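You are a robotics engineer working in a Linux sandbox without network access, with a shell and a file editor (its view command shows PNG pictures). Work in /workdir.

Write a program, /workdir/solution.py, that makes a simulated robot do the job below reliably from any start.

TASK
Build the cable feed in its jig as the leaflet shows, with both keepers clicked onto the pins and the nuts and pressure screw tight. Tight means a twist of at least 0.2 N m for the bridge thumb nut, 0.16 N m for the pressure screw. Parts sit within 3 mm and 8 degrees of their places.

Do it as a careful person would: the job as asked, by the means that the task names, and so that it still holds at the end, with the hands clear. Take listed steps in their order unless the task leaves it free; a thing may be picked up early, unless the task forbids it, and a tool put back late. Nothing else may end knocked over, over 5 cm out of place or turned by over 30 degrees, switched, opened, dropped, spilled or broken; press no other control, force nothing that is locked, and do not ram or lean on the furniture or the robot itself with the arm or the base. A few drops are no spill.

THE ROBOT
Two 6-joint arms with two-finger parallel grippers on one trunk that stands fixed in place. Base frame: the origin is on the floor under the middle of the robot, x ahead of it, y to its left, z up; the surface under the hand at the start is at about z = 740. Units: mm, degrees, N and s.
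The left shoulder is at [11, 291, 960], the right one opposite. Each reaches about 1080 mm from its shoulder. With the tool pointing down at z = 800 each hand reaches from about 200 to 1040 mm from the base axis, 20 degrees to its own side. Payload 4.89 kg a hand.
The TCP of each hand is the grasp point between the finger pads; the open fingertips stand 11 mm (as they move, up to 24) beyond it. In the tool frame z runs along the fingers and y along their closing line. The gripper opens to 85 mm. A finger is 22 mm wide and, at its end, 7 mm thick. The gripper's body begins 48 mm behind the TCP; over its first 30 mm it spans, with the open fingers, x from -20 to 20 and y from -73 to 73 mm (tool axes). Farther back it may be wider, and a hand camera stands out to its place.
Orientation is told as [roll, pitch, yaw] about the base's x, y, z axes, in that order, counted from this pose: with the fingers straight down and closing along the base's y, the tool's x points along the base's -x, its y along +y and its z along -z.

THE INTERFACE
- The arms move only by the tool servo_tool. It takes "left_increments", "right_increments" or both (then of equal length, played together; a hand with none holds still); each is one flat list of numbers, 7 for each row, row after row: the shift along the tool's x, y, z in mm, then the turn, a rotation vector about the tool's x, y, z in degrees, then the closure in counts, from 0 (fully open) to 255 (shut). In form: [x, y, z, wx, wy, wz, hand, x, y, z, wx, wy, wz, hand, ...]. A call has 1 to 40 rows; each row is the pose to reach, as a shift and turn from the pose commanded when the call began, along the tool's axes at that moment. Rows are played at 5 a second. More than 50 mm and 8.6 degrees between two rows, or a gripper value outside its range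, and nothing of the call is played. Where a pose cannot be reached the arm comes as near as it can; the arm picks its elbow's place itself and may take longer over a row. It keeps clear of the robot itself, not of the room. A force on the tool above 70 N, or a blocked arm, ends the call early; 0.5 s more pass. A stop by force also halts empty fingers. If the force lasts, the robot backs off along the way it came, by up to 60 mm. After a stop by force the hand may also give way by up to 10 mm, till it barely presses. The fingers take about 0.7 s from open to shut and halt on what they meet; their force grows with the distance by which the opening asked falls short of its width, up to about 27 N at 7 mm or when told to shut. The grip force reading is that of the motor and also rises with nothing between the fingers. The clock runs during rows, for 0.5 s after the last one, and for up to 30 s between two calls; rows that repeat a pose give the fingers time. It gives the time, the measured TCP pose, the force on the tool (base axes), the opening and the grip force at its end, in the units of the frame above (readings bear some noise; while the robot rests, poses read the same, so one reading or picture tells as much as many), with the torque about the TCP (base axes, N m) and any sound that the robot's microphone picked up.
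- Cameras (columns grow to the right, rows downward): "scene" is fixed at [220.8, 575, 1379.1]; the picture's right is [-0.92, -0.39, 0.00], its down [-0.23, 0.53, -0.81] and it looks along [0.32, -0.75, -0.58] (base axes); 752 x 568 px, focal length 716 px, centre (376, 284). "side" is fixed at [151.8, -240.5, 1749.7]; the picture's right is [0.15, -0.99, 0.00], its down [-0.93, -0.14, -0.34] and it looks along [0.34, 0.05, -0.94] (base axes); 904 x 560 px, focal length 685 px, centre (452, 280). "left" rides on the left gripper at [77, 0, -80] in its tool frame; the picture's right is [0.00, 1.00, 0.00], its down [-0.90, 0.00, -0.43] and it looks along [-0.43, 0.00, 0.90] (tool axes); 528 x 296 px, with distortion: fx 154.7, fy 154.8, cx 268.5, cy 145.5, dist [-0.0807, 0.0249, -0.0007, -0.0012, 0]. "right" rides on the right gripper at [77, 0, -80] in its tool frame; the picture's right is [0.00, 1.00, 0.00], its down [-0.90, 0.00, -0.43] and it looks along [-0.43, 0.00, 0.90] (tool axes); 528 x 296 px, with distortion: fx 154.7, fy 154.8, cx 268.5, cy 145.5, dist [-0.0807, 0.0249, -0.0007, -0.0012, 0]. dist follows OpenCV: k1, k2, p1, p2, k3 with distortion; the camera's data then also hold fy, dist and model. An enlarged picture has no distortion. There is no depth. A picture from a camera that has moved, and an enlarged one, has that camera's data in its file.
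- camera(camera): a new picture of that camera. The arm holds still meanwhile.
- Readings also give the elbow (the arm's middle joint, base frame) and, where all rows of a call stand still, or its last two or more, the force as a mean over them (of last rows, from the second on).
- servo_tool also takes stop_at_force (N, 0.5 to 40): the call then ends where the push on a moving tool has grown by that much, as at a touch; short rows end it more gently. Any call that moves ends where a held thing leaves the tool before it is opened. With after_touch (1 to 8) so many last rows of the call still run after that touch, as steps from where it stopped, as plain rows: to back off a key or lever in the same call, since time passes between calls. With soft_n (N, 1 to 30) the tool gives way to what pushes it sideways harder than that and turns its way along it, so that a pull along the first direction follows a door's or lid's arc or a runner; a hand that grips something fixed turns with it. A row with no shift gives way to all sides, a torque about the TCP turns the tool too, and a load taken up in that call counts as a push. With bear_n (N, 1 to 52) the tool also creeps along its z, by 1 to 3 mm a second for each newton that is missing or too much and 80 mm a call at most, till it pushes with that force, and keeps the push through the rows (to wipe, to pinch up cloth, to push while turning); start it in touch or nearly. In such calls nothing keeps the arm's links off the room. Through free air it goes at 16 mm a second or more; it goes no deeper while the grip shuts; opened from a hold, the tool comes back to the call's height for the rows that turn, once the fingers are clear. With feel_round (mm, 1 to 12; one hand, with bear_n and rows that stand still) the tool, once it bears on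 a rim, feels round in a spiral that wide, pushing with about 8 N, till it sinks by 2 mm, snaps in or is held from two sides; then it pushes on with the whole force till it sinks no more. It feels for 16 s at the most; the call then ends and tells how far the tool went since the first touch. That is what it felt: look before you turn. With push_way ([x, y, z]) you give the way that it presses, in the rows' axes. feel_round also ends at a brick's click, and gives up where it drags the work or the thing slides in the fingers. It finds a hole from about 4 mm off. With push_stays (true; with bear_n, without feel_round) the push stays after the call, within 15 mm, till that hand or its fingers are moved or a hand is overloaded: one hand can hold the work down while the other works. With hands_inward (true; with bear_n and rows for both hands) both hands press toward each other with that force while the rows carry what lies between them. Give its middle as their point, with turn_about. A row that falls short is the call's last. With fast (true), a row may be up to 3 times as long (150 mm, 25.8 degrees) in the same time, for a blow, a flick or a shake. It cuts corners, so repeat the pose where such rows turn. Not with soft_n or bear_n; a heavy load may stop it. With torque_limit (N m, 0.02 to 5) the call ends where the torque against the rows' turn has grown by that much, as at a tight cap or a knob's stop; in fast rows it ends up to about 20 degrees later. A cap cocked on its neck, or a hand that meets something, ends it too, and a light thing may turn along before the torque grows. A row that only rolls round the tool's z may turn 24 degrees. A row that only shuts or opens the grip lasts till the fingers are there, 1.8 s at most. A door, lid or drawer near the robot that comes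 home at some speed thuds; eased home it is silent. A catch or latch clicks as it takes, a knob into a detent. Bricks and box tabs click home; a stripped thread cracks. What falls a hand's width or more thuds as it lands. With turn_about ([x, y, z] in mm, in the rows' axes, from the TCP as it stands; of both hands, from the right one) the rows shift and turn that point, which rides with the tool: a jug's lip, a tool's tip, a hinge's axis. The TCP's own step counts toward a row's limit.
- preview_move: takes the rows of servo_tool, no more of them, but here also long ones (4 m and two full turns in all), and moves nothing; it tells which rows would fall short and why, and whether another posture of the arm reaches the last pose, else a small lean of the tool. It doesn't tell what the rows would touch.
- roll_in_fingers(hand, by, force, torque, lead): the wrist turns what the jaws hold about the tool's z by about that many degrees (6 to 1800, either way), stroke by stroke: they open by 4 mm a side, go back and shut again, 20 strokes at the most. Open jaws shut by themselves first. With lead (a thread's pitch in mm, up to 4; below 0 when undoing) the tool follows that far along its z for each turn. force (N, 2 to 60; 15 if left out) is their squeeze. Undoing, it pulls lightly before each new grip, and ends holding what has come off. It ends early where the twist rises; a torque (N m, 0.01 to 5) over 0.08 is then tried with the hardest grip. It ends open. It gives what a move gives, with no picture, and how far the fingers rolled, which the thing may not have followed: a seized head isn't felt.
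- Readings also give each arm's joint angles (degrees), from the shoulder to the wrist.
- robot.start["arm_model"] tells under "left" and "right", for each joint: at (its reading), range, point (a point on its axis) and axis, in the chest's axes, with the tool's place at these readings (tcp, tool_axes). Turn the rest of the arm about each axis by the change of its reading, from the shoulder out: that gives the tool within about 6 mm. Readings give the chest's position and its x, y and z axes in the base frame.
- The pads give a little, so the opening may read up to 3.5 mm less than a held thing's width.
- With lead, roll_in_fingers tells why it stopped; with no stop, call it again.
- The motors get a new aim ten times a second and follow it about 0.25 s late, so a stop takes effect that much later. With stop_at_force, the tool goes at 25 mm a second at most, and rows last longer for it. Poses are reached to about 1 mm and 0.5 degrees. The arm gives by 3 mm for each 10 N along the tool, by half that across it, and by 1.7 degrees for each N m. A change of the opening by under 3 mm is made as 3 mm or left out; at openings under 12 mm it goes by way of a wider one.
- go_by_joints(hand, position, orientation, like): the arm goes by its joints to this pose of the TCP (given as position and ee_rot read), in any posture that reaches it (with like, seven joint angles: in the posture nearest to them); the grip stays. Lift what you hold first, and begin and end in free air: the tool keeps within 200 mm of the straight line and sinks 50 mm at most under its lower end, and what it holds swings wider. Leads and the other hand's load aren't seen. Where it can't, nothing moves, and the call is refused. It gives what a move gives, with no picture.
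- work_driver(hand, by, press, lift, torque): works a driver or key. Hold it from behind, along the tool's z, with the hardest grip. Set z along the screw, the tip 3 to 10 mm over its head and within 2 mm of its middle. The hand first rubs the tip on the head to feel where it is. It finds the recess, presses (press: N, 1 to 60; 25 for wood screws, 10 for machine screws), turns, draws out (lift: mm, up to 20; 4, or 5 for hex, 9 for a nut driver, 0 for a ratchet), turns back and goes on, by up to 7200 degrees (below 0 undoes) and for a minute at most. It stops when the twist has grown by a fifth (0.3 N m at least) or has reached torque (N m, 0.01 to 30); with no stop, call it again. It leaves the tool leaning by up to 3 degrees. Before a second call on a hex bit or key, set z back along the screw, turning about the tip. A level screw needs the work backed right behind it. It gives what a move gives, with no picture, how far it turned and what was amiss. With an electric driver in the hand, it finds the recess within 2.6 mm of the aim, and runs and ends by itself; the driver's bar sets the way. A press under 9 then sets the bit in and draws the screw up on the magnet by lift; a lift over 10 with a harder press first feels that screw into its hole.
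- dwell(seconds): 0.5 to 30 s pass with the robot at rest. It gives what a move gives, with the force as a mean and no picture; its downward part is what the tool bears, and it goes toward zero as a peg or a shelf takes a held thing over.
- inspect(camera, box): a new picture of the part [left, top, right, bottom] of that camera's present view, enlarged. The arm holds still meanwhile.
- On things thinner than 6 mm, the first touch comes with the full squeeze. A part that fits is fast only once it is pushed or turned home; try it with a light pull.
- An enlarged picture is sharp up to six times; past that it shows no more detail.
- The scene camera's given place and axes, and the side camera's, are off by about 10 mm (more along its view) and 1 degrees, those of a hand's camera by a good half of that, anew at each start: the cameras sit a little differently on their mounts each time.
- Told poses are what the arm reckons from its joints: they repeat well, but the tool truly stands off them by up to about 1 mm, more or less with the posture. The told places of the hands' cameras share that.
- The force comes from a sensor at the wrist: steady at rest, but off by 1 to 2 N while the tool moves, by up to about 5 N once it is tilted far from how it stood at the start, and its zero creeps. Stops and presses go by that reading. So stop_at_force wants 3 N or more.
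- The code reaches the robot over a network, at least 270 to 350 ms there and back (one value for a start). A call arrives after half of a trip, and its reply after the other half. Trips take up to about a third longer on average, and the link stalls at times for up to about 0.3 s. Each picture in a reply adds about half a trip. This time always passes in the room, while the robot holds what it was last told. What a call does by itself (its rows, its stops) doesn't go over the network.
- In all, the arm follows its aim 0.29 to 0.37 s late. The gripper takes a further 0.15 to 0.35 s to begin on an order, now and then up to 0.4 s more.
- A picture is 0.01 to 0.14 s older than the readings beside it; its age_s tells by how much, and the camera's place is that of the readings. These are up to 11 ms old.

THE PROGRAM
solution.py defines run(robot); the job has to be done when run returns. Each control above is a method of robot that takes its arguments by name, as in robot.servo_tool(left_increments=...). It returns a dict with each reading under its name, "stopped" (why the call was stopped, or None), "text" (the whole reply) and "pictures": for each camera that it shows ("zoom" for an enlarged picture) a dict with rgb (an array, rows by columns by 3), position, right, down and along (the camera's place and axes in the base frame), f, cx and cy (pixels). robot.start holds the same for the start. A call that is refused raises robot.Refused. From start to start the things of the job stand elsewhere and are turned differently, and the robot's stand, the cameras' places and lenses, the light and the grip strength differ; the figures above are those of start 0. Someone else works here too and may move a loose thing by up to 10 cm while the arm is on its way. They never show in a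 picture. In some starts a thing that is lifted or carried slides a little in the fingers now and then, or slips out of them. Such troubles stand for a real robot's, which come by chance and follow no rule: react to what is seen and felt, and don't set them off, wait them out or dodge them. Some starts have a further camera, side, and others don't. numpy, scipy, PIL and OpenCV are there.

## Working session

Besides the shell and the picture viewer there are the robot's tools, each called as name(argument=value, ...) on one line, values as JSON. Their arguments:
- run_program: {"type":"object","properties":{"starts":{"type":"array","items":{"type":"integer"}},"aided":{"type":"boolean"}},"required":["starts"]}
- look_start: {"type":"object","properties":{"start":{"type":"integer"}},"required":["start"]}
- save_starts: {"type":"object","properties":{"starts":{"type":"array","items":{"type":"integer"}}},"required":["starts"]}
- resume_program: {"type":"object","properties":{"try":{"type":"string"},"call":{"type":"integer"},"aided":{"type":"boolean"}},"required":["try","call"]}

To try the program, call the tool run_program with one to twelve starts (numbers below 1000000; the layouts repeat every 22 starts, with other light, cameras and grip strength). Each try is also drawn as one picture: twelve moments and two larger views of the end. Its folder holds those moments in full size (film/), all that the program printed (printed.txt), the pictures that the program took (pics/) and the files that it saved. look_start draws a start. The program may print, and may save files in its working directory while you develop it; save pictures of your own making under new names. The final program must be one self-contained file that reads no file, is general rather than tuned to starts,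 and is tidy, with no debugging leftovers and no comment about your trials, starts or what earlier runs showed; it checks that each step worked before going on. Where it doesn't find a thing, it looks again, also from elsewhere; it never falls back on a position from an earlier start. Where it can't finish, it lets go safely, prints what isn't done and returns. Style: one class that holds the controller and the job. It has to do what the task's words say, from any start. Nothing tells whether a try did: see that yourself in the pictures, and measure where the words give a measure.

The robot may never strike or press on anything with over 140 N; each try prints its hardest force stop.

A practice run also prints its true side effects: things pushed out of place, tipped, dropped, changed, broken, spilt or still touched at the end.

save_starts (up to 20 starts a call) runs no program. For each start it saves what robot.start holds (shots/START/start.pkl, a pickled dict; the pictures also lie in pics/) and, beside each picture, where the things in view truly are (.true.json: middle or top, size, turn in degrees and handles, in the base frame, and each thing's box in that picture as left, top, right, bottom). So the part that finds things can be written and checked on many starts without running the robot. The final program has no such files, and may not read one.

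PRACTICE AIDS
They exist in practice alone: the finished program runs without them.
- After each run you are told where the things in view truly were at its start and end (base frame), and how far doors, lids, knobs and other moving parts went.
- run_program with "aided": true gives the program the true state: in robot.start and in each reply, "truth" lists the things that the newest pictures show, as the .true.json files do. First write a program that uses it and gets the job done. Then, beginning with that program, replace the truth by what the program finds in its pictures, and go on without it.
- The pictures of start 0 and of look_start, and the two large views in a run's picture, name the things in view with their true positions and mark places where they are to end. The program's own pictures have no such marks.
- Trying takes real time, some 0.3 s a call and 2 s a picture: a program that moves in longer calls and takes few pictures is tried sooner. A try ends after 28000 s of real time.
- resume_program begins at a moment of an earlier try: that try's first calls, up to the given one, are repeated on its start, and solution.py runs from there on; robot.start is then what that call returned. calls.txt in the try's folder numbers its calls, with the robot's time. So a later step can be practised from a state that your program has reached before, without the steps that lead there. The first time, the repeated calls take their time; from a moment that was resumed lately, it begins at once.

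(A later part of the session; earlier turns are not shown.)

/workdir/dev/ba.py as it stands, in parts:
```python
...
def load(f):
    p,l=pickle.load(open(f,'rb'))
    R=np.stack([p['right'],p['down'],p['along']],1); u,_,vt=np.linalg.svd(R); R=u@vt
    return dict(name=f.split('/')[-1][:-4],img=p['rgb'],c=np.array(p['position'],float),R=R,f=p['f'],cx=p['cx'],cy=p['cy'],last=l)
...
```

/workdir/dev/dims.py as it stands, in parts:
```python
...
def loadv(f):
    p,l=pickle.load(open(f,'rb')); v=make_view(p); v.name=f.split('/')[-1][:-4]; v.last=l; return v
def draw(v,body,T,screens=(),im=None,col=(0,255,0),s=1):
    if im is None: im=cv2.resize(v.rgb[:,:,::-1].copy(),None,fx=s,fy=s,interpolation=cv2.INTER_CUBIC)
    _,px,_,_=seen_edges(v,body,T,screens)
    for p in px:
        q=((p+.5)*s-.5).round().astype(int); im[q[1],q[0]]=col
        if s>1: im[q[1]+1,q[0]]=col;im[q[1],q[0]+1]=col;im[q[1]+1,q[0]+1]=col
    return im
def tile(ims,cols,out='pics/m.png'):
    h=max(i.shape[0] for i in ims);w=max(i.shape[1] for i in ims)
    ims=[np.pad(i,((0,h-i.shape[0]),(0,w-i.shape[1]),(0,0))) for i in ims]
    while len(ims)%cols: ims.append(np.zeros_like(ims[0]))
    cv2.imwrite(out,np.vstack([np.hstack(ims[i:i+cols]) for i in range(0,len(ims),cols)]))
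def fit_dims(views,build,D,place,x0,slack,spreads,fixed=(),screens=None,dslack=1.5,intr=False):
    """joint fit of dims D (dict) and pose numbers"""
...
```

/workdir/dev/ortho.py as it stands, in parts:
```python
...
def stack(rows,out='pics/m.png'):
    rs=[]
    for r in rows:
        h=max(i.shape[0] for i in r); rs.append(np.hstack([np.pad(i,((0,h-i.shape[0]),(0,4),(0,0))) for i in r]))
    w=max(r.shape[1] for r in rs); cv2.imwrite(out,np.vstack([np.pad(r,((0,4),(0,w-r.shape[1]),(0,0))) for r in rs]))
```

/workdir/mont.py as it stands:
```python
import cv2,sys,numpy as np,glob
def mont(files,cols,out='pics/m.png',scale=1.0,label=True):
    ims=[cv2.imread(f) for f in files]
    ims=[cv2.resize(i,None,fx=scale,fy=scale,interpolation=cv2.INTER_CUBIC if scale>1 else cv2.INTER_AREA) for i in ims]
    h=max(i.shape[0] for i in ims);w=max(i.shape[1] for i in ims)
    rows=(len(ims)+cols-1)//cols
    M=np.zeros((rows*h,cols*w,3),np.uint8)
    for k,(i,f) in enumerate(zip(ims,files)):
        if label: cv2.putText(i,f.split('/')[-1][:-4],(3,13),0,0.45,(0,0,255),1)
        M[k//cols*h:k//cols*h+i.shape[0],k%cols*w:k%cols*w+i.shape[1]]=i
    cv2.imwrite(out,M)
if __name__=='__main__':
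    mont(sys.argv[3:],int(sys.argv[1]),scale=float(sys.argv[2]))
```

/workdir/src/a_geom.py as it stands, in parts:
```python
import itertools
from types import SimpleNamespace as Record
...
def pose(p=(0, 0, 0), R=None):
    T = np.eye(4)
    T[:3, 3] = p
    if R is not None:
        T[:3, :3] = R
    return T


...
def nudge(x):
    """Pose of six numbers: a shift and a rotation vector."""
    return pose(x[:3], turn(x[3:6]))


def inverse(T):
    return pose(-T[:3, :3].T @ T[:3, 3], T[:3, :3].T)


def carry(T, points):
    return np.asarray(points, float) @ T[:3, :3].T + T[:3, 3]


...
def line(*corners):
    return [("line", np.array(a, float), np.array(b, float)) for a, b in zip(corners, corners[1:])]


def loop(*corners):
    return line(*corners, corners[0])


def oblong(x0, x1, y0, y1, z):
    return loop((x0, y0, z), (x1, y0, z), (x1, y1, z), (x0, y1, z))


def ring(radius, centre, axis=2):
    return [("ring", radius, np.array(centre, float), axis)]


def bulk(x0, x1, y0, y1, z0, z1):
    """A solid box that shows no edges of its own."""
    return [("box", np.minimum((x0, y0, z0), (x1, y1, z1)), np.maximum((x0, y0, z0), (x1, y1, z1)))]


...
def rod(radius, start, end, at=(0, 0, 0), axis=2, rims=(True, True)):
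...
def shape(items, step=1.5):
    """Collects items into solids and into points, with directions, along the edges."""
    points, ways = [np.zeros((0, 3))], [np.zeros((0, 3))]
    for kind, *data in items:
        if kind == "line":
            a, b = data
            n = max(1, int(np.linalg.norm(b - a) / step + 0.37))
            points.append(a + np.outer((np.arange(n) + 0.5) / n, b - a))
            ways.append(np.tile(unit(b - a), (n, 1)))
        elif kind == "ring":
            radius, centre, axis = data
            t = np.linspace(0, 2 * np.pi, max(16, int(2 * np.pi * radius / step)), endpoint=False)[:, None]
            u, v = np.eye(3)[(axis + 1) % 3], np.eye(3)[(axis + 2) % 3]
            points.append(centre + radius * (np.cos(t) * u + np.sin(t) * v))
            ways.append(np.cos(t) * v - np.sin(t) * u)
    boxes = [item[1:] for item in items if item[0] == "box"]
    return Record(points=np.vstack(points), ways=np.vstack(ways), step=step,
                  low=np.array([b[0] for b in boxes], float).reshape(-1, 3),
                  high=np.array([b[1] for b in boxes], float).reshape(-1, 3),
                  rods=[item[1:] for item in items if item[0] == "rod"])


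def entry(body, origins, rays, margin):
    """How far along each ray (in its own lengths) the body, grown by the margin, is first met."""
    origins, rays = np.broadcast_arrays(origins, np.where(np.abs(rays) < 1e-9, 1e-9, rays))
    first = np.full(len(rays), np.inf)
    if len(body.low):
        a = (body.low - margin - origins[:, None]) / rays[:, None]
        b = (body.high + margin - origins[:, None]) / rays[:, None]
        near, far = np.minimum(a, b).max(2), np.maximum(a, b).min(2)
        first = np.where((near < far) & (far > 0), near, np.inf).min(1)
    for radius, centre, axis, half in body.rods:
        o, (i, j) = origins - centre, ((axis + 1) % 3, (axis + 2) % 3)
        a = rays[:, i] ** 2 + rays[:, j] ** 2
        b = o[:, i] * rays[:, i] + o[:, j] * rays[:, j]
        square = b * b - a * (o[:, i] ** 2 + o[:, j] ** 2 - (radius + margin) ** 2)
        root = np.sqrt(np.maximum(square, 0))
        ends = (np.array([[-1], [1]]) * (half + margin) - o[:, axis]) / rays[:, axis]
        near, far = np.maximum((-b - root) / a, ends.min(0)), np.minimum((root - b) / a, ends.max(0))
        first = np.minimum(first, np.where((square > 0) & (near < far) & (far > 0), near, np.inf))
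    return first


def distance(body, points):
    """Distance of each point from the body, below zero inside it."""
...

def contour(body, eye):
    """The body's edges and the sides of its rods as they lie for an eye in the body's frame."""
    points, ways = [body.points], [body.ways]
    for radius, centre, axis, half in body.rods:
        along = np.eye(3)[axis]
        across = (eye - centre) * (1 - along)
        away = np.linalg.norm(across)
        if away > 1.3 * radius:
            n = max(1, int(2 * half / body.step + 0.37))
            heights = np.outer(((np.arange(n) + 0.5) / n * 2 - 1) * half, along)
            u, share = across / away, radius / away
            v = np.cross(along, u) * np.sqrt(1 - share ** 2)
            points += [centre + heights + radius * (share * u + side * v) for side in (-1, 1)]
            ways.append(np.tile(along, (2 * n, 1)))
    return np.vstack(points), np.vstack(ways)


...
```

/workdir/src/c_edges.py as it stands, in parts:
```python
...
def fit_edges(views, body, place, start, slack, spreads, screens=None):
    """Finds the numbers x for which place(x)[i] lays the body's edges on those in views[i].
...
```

View /workdir/pics/m1.png

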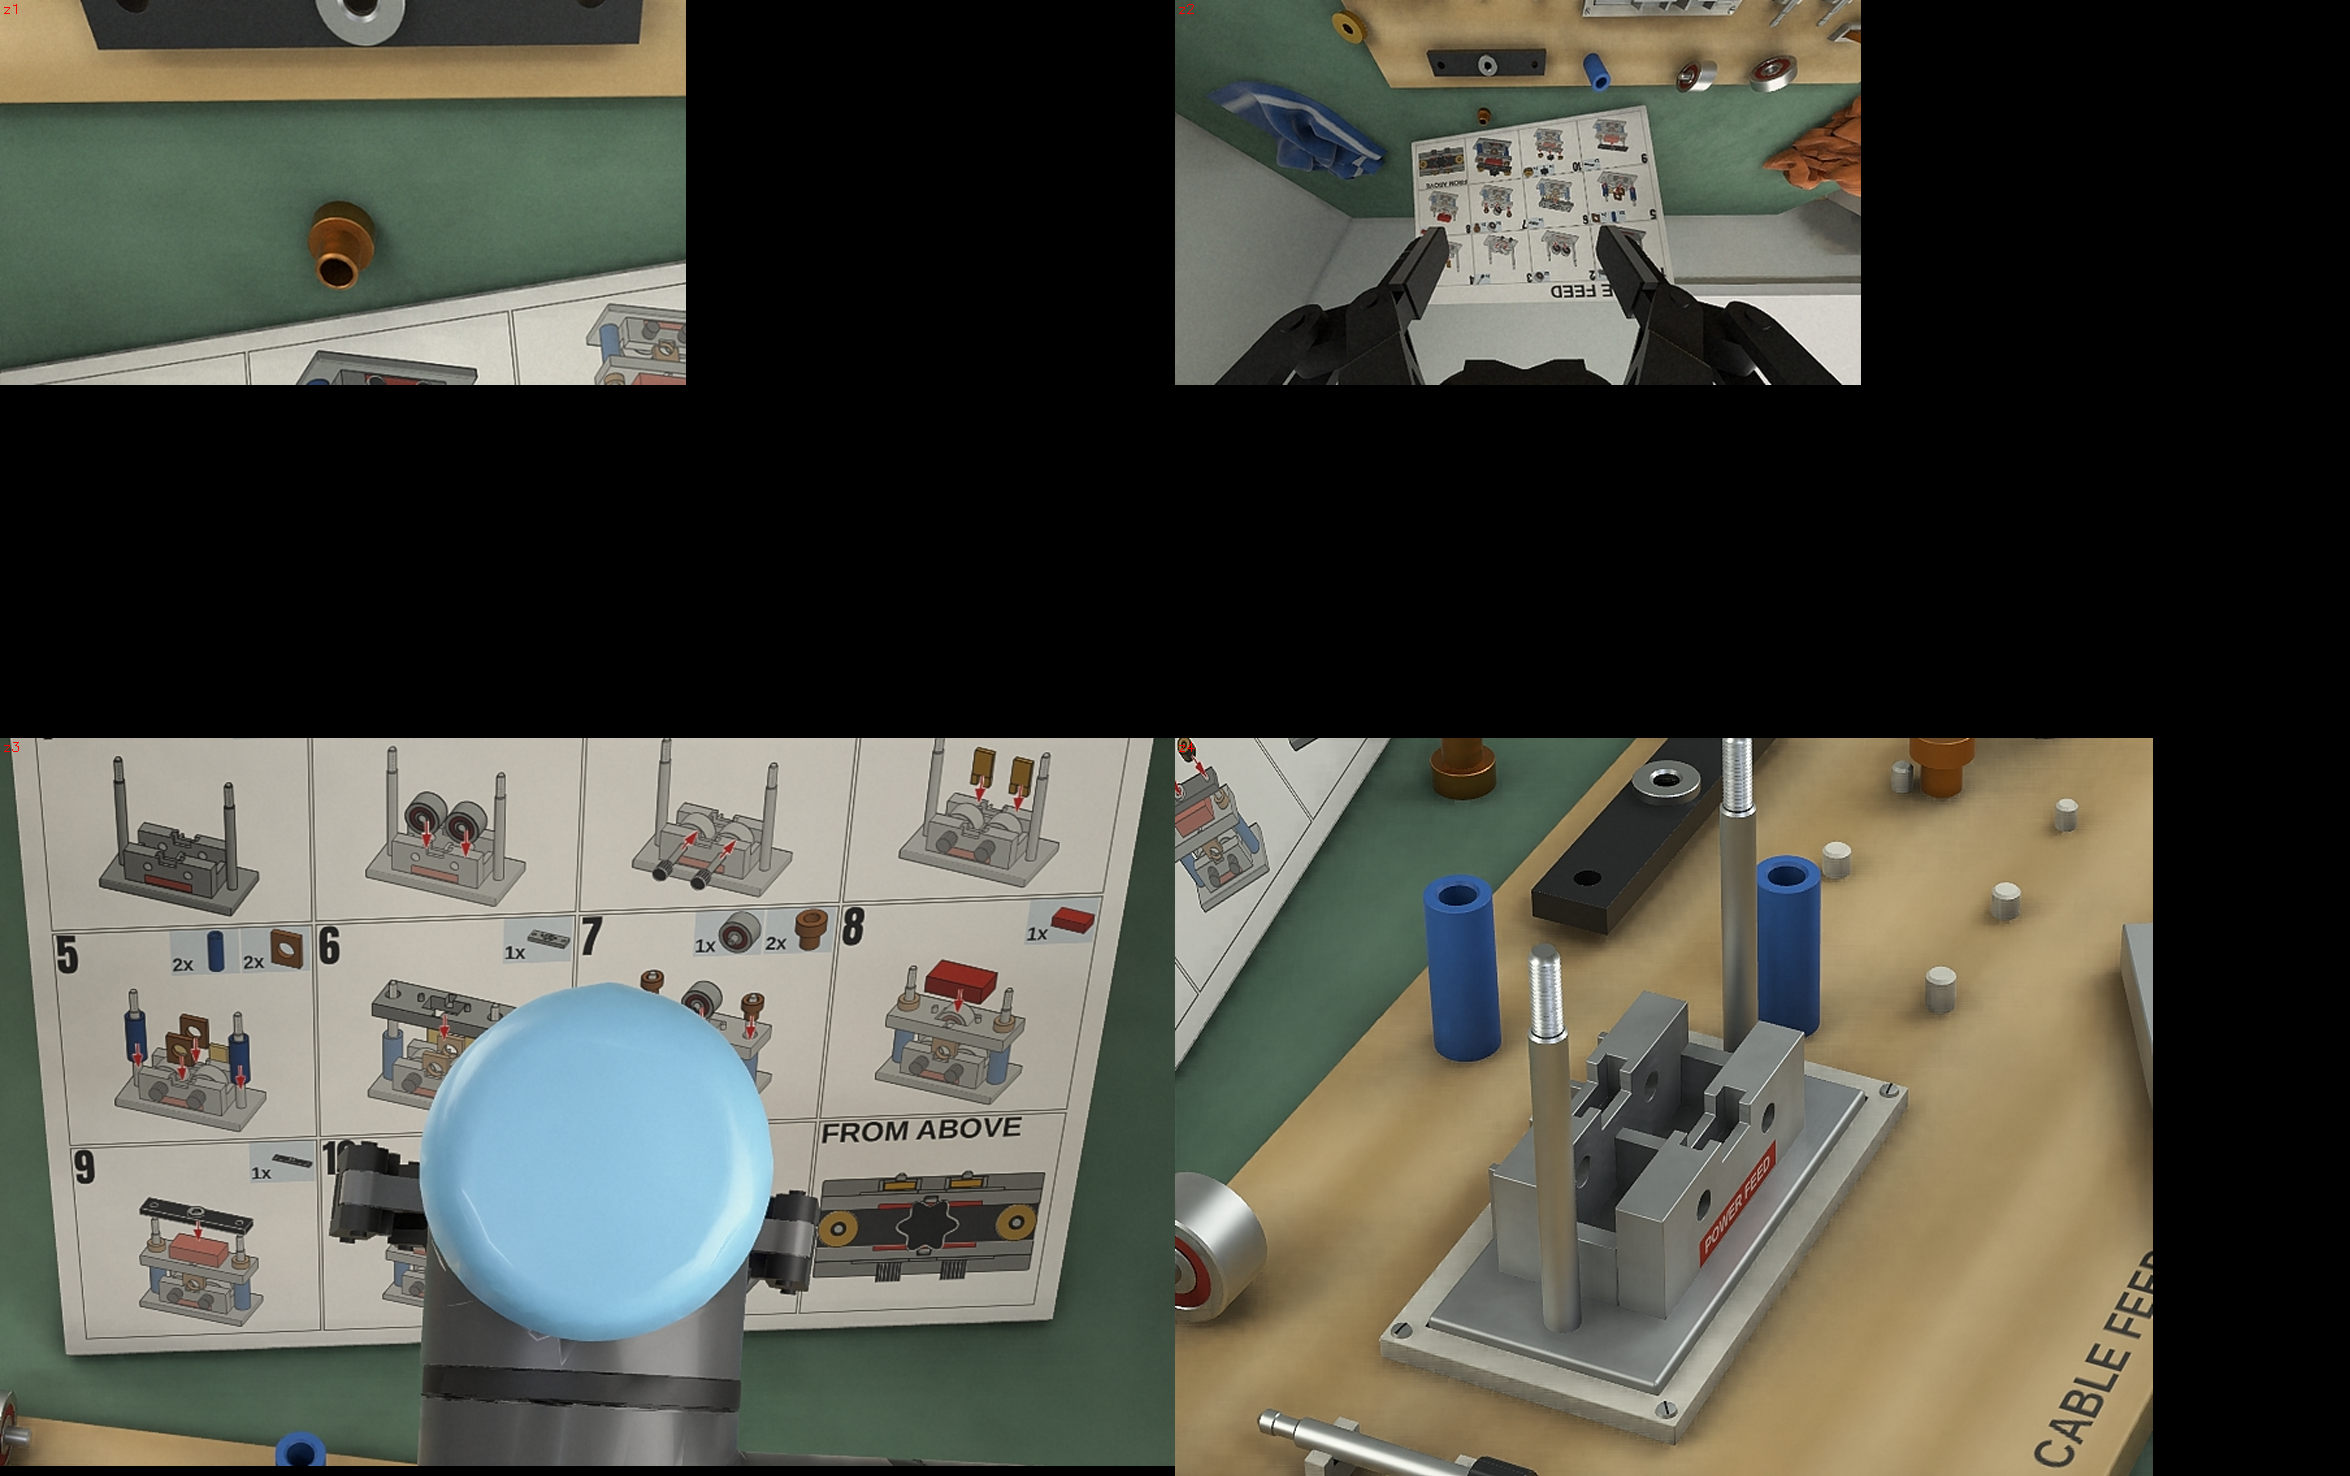

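View /workdir/pics/m.png

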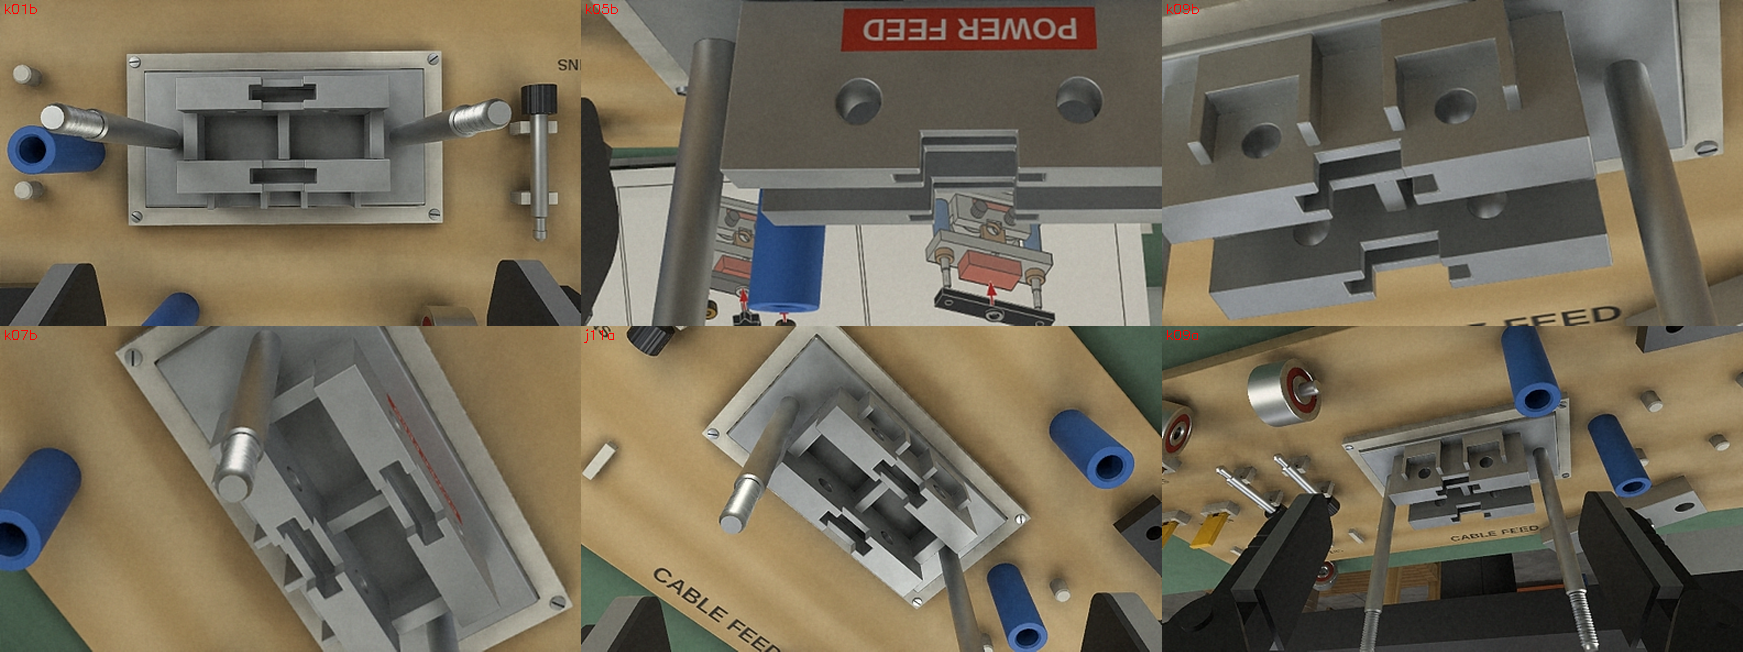

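```bash
cd /workdir && ls runs/007_start0/*.png | xargs -n1 basename | tr '\n' ' '; cat runs/008_start0/printed.txt | tail -12 | cut -c1-600; python3 - <<E
import pickle
s=pickle.load(open('shots/0/start.pkl','rb'))
print(s.keys()); print(s['arm_model']['right'])
E
cd runs/007_start0; python3 - <<E
import sys; sys.path.insert(0,'/workdir')
from mont import mont
import glob
f=[g for k in('screw','nut','hood') for g in sorted(glob.glob(k+'*.png'))[:3]]
mont(f,3,'/workdir/pics/m.png',1.0)
E
```

```text
bridge0.png bridge1.png bridge2.png bridge3.png film.png g000.png g040.png g080.png g120.png g160.png g190.png g210.png g230.png g255.png hood0.png hood1.png hood2.png hood3.png nut0.png nut1.png nut2.png nut3.png screw0.png screw1.png screw2.png screw3.png v000_0a.png v000_0b.png v000_0c.png v000_90a.png v000_90b.png v000_90c.png v120_0a.png v120_0b.png v120_0c.png v120_90a.png v120_90b.png v120_90c.png v255_0a.png v255_0b.png v255_0c.png v255_90a.png v255_90b.png v255_90c.png x.png yoke0.png yoke1.png yoke2.png yoke3.png down [-0.6 -0.5 -0.4] [-0.  -0.1 -0.2] [19.1, 16.3, 0.0, 98.8, 115.2, 90.1, -70.7]
down [-0.4 -0.4  0.1] [-0.  -0.1 -0.2] [19.1, 16.6, 0.0, 99.1, 115.8, 90.1, -70.7]
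down [-0.2 -0.4 -0.2] [-0.  -0.1 -0.2] [19.1, 16.9, 0.0, 99.6, 116.6, 90.1, -70.7]
down [-0.5 -0.2  0.2] [-0.  -0.1 -0.2] [19.1, 17.2, 0.0, 100.0, 117.3, 90.1, -70.7]
down [-0.4 -0.5 -0.2] [-0.  -0.1 -0.2] [19.1, 17.5, 0.0, 100.4, 118.0, 90.1, -70.7]
down [-0.6 -0.4  0.4] [-0.  -0.1 -0.2] [19.1, 17.8, 0.0, 100.7, 118.6, 90.1, -70.7]
slowup [-0.8  0.2  0.1] [-0.  -0.1 -0.2] [19.2, 18.2, 0.0, 101.1, 119.4, 90.1, -70.7]
slowup [-0.6  0.1  0. ] [-0.  -0.1 -0.2] [19.2, 17.9, 0.0, 100.7, 118.7, 90.1, -70.7]
slowup [-0.8  0.  -0.3] [-0.  -0.1 -0.2] [19.2, 17.6, 0.0, 100.4, 118.0, 90.1, -70.7]
slowup [-1.   0.2 -0.1] [-0.  -0.1 -0.2] [19.2, 17.2, 0.0, 100.0, 117.3, 90.1, -70.7]
slowup [-1.  -0.1 -0.7] [-0.  -0.1 -0.2] [19.2, 16.9, 0.0, 99.6, 116.6, 90.1, -70.7]
slowup [-0.5  0.1  0. ] [-0.  -0.1 -0.2] [19.2, 16.6, 0.0, 99.1, 115.8, 90.1, -70.7]
dict_keys(['stopped', 'text', 'clock', 'left_position', 'left_ee_rot', 'left_wrist_force', 'left_torque', 'left_width', 'left_grip_force', 'left_joint angles', 'left_elbow', 'right_position', 'right_ee_rot', 'right_wrist_force', 'right_torque', 'right_width', 'right_grip_force', 'right_joint angles', 'right_elbow', 'chest position', 'chest axes', 'pictures', 'arm_model'])
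{'at': [-20.68, -4.42, 0.0, 102.6, 98.11, 89.94, -20.68], 'range': [[-170.0, 170.0], [-95.0, 112.0], [0.0, 0.0], [2.0, 164.0], [-66.0, 273.0], [-170.0, 170.0], [-175.0, 175.0]], 'point': [[60.0, -420.0, 0.0], [108.7, -290.9, 0.0], [108.7, -290.9, 0.0], [31.8, -401.9, 423.7], [394.9, -538.9, 368.0], [439.7, -420.1, 368.0], [533.2, -455.3, 267.8]], 'axis': [[0.0, 0.0, 1.0], [0.3531, 0.9356, 0.0], [0.0, 0.0, 0.0], [0.3531, 0.9356, 0.0], [-0.3531, -0.9356, 0.0], [-0.9356, 0.3531, 0.0012], [-0.0007, 0.0015, -1.0]], 'slides': [False, False, False, False, False, False, False], 'tcp': [533.1, -455.0, 125.8], 'tool_axes': [[-1.0, -0.0001, 0.0007], [-0.0001, 1.0, 0.0015], [-0.0007, 0.0015, -1.0]]}
```

View /workdir/pics/m.png

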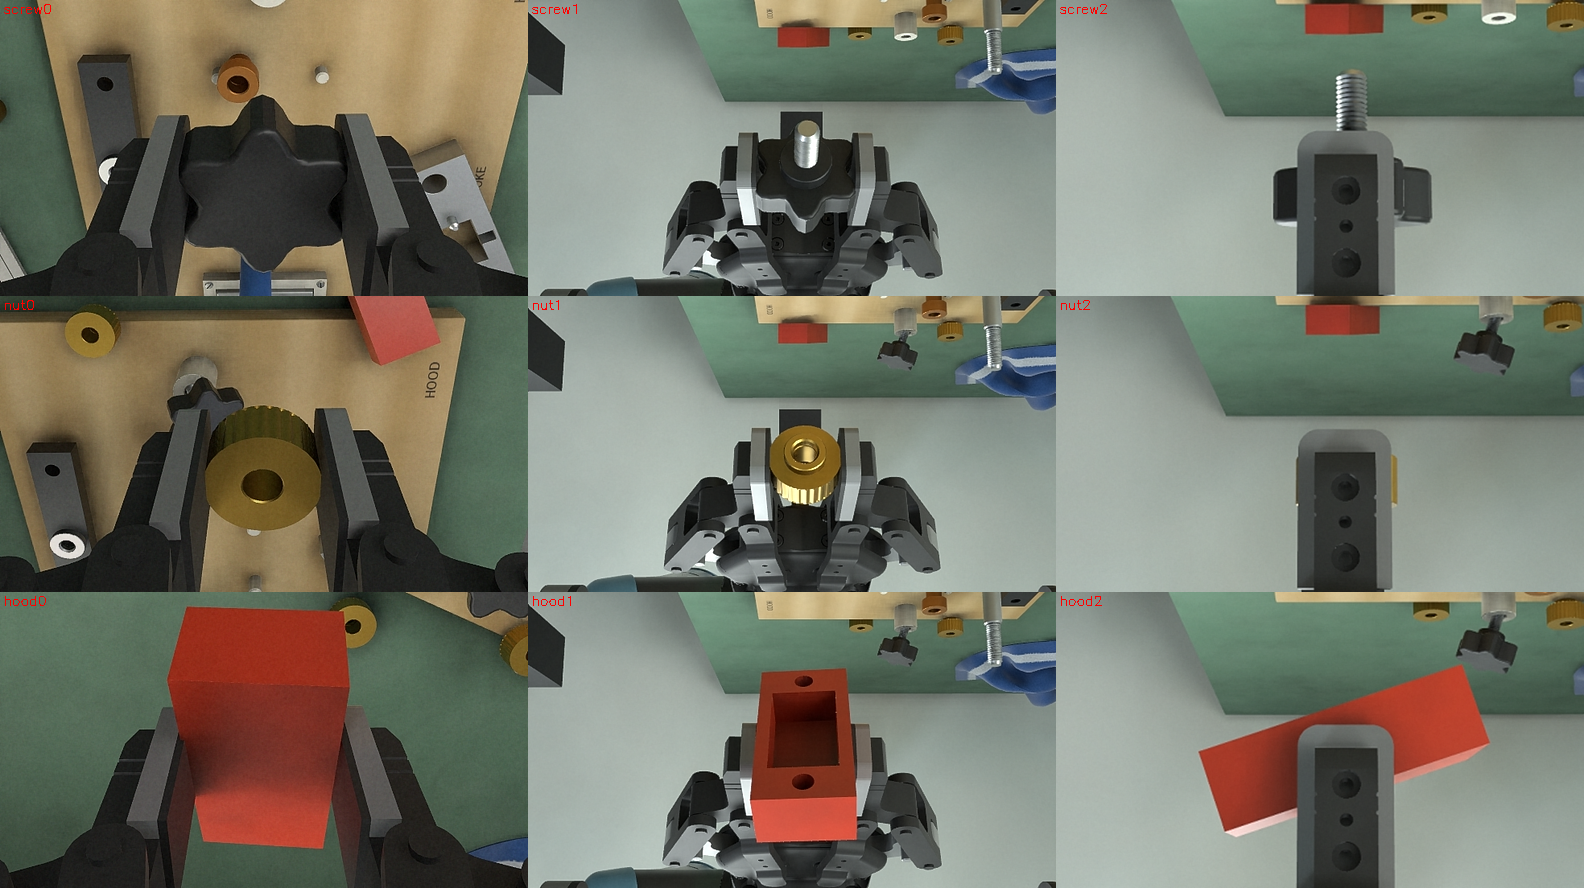

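```bash
cd /workdir && python3 - <<'E'
import pickle
x,D=pickle.load(open('dev/jigfit.pkl','rb')); print({k:round(float(v),2) for k,v in D.items()})
E
python3 - <<'E'
s=open('/workdir/src/a_geom.py').read()
a=s.index('    boxes = [item[1:]'); b=s.index('def entry(')
s=s[:a]+'''    boxes = np.array([item[1:] for item in items if item[0] == "box"], float).reshape(-1, 2, 3)
    body = Record(points=np.vstack(points), ways=np.vstack(ways), step=step, low=boxes[:, 0], high=boxes[:, 1],
                  rods=[item[1:] for item in items if item[0] == "rod"])
    ends = [centre + side * np.where(np.eye(3)[axis], half, radius)
            for radius, centre, axis, half in body.rods for side in (-1, 1)]
    corners = np.vstack([body.low, body.high, *ends])
    body.bounds = np.array([corners.min(0), corners.max(0)])
    return body


def skin(body, step):
    """Points all over the surfaces of the body's solids."""
    def spread(a, b):
        return np.linspace(a, b, int((b - a) / step) + 2)

    points = []
    for low, high in zip(body.low, body.high):
        grid = np.stack(np.meshgrid(*map(spread, low, high)), -1).reshape(-1, 3)
        points.append(grid[((grid == low) | (grid == high)).any(1)])
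    for radius, centre, axis, half in body.rods:
        u, v, along = np.roll(np.eye(3), -axis - 1, 0)
        for r, height in itertools.product(spread(0, radius), spread(-half, half)):
            if r == radius or abs(height) == half:
                t = spread(0, 2 * np.pi * r)[1:, None] / max(r, 1e-9)
                points.append(centre + height * along + r * (np.cos(t) * u + np.sin(t) * v))
    return np.vstack(points)


'''+s[b:]
s=s.replace('''def contour(body, eye):''','''def clearance(points, obstacles, enough=12.0):
    """The least distance of the points from the obstacles, which are (shape, pose) pairs."""
    least = enough
    for body, place in obstacles:
        local = carry(inverse(place), points)
        near = local[((local > body.bounds[0] - least) & (local < body.bounds[1] + least)).all(1)]
        if len(near):
            least = min(least, distance(body, near).min())
    return least


def contour(body, eye):''')
open('/workdir/src/a_geom.py','w').write(s)
E
cat > src/b_models.py <<'E'


# ---------------------------------------------------------------- the bench, in the jig's frame
# The origin lies on the board under the jig's middle; x points away from the robot, y to its left.

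SIDES = (-1, 1)
TABLE_Z = -16.6
POST_Y, POST_TOP = 57.0, 130.0
PIN_Y, PIN_Z = 21.0, 31.5
WALL_X, WALL_TOP = 25.0, 44.0
BOARD = (-145.0, 115.0, -325.0, 325.0)


def jig_shape():
    """The jig's frame with the feed's base in it."""
    items = bulk(-43.4, 43.4, -79.4, 79.4, 0, 7) + oblong(-43.4, 43.4, -79.4, 79.4, 7)
    items += bulk(-33.5, 33.5, -69.5, 69.5, 0, 9) + oblong(-33.5, 33.5, -69.5, 69.5, 9)
    items += loop((-25, -25, 12), (-25, 25, 12), (-25, 25, 21), (-25, -25, 21)) + bulk(-11, 11, -2.5, 2.5, 0, 30)
    wall_top = [(11, 46), (25, 46), (25, 9), (21.4, 9), (21.4, 14.4), (14.6, 14.4), (14.6, 9), (11, 9)]
    for a, b in itertools.product(SIDES, SIDES):
        items += ring(2.9, (a * 38.9, b * 74.9, 7.3)) + bulk(a * 11, a * 25, b * 9, b * 46, 0, WALL_TOP)
        items += loop(*[(a * x, b * y, WALL_TOP) for x, y in wall_top])
        items += line((a * 25, b * 46, 9), (a * 25, b * 46, WALL_TOP))
        for x in (a * 11, a * 25):
            items += ring(4.4, (x, b * PIN_Y, PIN_Z), 0) + line((x, b * 9, 37), (x, b * 9, WALL_TOP))
        inner, outer = b * PIN_Y + a * 10.5, b * PIN_Y + a * 13.4
        items += bulk(25, 30.5, inner, outer, 0, 35) + oblong(25, 30.5, inner, outer, 35)
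        items += line((30.5, inner, 20.3), (30.5, inner, 35)) + line((30.5, outer, 9), (30.5, outer, 35))
    for a in SIDES:
        items += bulk(a * 11, a * 25, -46, 46, 0, 37) + bulk(-11, 11, a * 39.5, a * 46, 0, 30)
        for x in (11, 14.6, 21.4, 25):
            items += line((a * x, -9, 37), (a * x, 9, 37))
        for y in (2.5, 39.5, 46):
            items += line((-10, a * y, 30), (10, a * y, 30))
        post = (0, a * POST_Y, 0)
        items += rod(5, 9, 105, post) + rod(4, 105, 129, post, rims=(False, False)) + ring(3, post + POST_TOP * Z)
        y = a * PIN_Y
        items += bulk(25, 30.5, y - 10.5, y + 10.5, 0, 20.3) + line((30.5, y - 10.5, 20.3), (30.5, y + 10.5, 20.3))
    return shape(items)


def holders_shape():
    """The pegs, cradles and sockets that are fixed on the board."""
    items = rod(11.5, 0, 20, (0, -300, 0))
    for a in SIDES:
        for y in (-132, -187, -242):
            items += rod(4.5, 0, 11, (a * 25, y, 0))
        for y in (124, 191, 269):
            items += bulk(-107, -83, y + a * 13.5, y + a * 18.5, 0, 6)
        for x, y in itertools.product((-4, 31), (125, 175)):
            items += bulk(x - 3, x + 3, y + a * 4.5, y + a * 9, 0, 14)
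    for y in (235, 293):
        items += bulk(-17, -3, y - 14.5, y + 14.5, 0, 8.5) + bulk(52.5, 67.5, y - 18.5, y + 18.5, 0, 8.5)
    return shape(items)


JIG = jig_shape()
HOLDERS = holders_shape()


# ---------------------------------------------------------------- the gripper, in the tool's frame

DOWN = np.diag([-1.0, 1.0, -1.0])


def finger_reach(width):
    """How far the fingertips stand beyond the TCP at this opening."""
    return np.sqrt(57.15 ** 2 - (width / 2 - 5.5) ** 2) - 32.95


@functools.lru_cache(maxsize=None)
def gripper(width):
    """The hand at an opening, with points on its surface."""
    tip, half = finger_reach(width), width / 2
    fingers = []
    for a in SIDES:
        fingers += bulk(-11, 11, a * half, a * (half + 6.5), tip - 37.5, tip)
        fingers += bulk(-7.5, 7.5, a * half, a * (half + 13.5), tip - 37.5, tip - 6)
    rest = bulk(-20, 20, -73, 73, -80, -40) + bulk(-30, 30, -45, 45, -104, -66) + rod(45, -200, -104)
    rest += bulk(-56, -29, -18, 18, -122, -85) + bulk(63, 100, -22, 22, -118, -85)
    for a in SIDES:
        rest += bulk(-19.5, 19.5, a * (half + 1), a * (half + 30), -48, tip - 37.5)
        rest += bulk(-15, 15, a * (half + 20), a * min(half + 50, 73), -48, tip - 46)
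    body = shape(fingers + rest)
    body.skin = np.vstack([skin(shape(fingers), 3.5), skin(shape(rest), 9)])
    return body
E
sed -i 's/^import itertools/import functools\nimport itertools/' src/a_geom.py
cd runs/007_start0; python3 - <<E
import sys; sys.path.insert(0,'/workdir')
from mont import mont
mont('v000_0a.png v120_0a.png v255_0a.png v000_90a.png v120_90a.png v255_90a.png g000.png g160.png g230.png'.split(),3,'/workdir/pics/m.png',1.0)
E
```

```text
{'fx': 43.41, 'fy': 79.41, 'fz': 7.22, 'bx': 33.48, 'by': 69.46, 'bz': 9.32, 'sr': 2.93, 'sx': 38.88, 'sy': 74.91, 'sz': 7.6, 'wi': 11.0, 'wo': 24.96, 'ny': 9.08, 'wy': 45.85, 'wz': 44.32, 'so': 21.34, 'si': 14.65, 'sly': 14.44, 'hr': 4.38, 'hy': 20.99, 'hz': 31.76, 'nz': 37.2, 'pr': 4.93, 'pz': 105.44, 'py': 57.03, 'tr': 3.96, 'tz': 130.59, 'ttr': 2.96, 'ei': 39.48, 'eo': 45.88, 'ez': 30.31, 'my': 2.52, 'mz': 30.24, 'ki': 10.5, 'ko': 13.34, 'kx': 30.44, 'kz': 35.19, 'kf': 20.64, 'ly': 25.01, 'l0': 12.33, 'l1': 21.28}
```

View /workdir/pics/m.png

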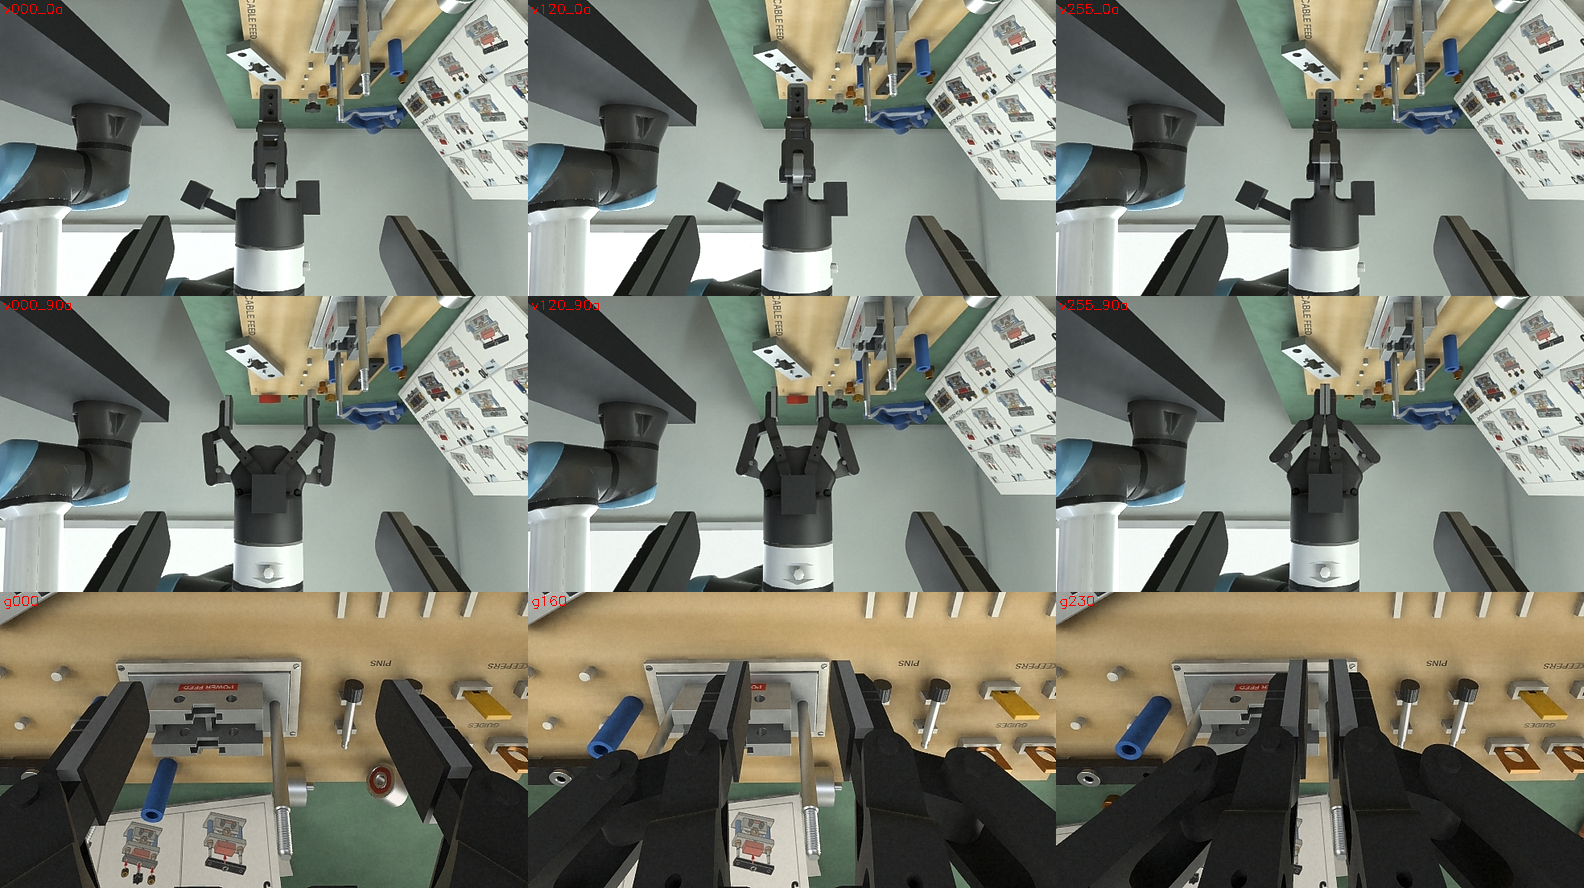

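```bash
cd /workdir && python3 dev/dims2.py 2>&1 | cut -c1-230; cat > dev/t2.py <<'E'
import sys; sys.path.insert(0,'dev')
from dims import *
exec(open('src/b_models.py').read())
C=nudge(pickle.load(open('dev/jigfit.pkl','rb'))[0][:6])
def tool(v,h='right'):
    l=v.last; return pose(l[h+'_position'],Rotation.from_euler('xyz',l[h+'_ee_rot'],degrees=True).as_matrix()@DOWN)
IM=[]
def go(n,build,D,T0,sl,fixed=()):
    V=[loadv(f'runs/007_start0/{n}{i}.pkl') for i in range(4)]
    def place(x): return [inverse(v.told@(C if i==0 else nudge(x[6:12])))@tool(v)@nudge(x[:6])@T0 for i,v in enumerate(V)]
    w=round(V[0].last['right_width']+.5); G=gripper(w); print(n,w,[v.f for v in V])
    x=np.zeros(12); s=np.r_[sl,[6,6,8,.6,.6,.6]]
    scr=lambda x:[[(G,p@inverse(nudge(x[:6])@T0))] for p in place(x)]
    for sp in(6,5,4,3,2,1.5,1): x,f,_=fit_edges(V,shape(build(Record(**D))),place,x,s,[sp],scr(x))
    x,D=fit_dims(V,build,D,place,x,s,[1,.7,.5,.4,.3],fixed,scr(x)); print(x.round(1))
    for i,v in enumerate(V): IM.append(draw(v,shape(build(Record(**D))),place(x)[i],scr(x)[i]))
def knob(d,z):
    t=np.radians(np.arange(0,360,5)); r=d.R-d.a*(1-np.cos(6*t))/2
    return loop(*np.c_[r*np.cos(t),r*np.sin(t),0*t+z])
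go('screw',lambda d:rod(16,-7.5,7.5,rims=(0,0))[:0]+bulk(-11,11,-11,11,-7,7)+knob(d,d.h)+knob(d,-d.h)+rod(d.hr,-d.hz,-d.h)+rod(d.r,-d.L,-d.hz),dict(R=19.8,a=5,h=7.5,hr=8.7,hz=13.5,r=4,L=32),pose((0,0,6),DOWN),[4,2,5,3,3,3])
go('nut',lambda d:rod(d.R,-d.a,8)+rod(d.b,-d.c,-d.a)+ring(d.r,(0,0,8))+ring(d.q,(0,0,-d.c)),dict(R=13,a=5,b=7,c=8,r=4.5,q=4.5),pose((0,0,8),DOWN),[4,2,5,2,2,.01])
tile(IM,4)
E
python3 dev/t2.py
```

```text
roller: R=17.87 h=9.82 a=12.91 b=8.37? c=4.10? intr [-0.  0.  0.] found 0.59 rms 0.148
    at [ 98.03 172.17  18.34] [ 0.4 -0.3 -0.2]
top: R=17.99 h=9.92 a=12.84? b=8.25? c=3.98 L=19.95? intr [-0.  0.  0.] found 0.58 rms 0.136
    at [100.77  78.18  17.75] [-0.3  0.  -0.6]
pin: R=7.70 b=-24.08? r=3.60 c=25.70? g=2.72? d=32.23? t=3.03? e=36.44? tr=2.52? f=37.83? intr [ 0. -0.  0.] found 0.56 rms 0.284
    at [ 13.99 124.79  12.99] [ 0.   0.  -0.2]
sleeve: R=9.86 h=53.83? r=5.43 intr [ 0.  0. -0.] found 0.7 rms 0.241
    at [   5.97 -103.13    0.  ] [-0.  0.  0.]
bush: R=10.91 h=24.28? a=14.93? s=6.66? r=5.21 intr [-0. -0.  0.] found 0.65 rms 0.197
    at [  12.72 -244.62    0.  ] [-0. -0.  0.]
nut: R=13.13? h=15.53? r=3.99? intr [ 0. -0.  0.] found 0.17 rms 0.409
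    at [ -30.36 -351.39  -16.6 ] [-0. -0. -0.]
yoke: x=22.96 y=69.94 h=15.92? r=7.26 hy=57.15? dr=2.97? dz=22.87? dy=26.19? wx=10.79? wy=19.64? ny=4.49? nx=20.72? nz=8.00? intr [-0.  0.  0.] found 0.79 rms 0.204
    at [-128.09 -119.77    0.  ] [ 0.  -0.  -0.2]
bridge: x=13.05 y=70.16 z0=6.10? h=15.94? r=4.15? hy=57.23? br=11.04 bz=19.63? cr=3.95? intr [ 0.  0. -0.] found 0.81 rms 0.152
    at [  84.97 -184.59   -0.  ] [ 0. -0. -0.]
keeper: x=2.40 y=9.58 z0=12.44? h=38.84? sx=7.00 sy=14.51 sz=8.68? intr [-0.  0. -0.] found 0.65 rms 0.185
    at [-10.07 234.63   0.  ] [ 0.  -0.   0.1]
guide: x=2.83 y=13.74 h=33.19? r=8.63 hz=17.09? sx=7.55 sy=18.55 sz=8.46? intr [0. 0. 0.] found 0.7 rms 0.201
    at [ 60.12 234.75   0.  ] [0. 0. 0.]
screw 36 [492.9, 607.0, 919.3, 919.3]
R=19.62? a=5.60? h=6.92? hr=8.79? hz=13.71? r=3.67? L=31.65? intr [ 0.  0. -0.] found 0.27 rms 0.26
[-1.8 -0.2  5.2  0.1  0.6 -0.2 -0.2 -3.1  3.7  0.   0.1  0. ]
nut 26 [492.9, 607.0, 907.7, 919.3]
R=12.63 a=4.33? b=7.01? c=7.87? r=4.46? q=4.64? intr [-0. -0. -0.] found 0.37 rms 0.213
[-0.1 -0.1  7.3 -0.4 -0.5 -0.   0.4 -2.2  0.3  0.1 -0.  -0. ]
```

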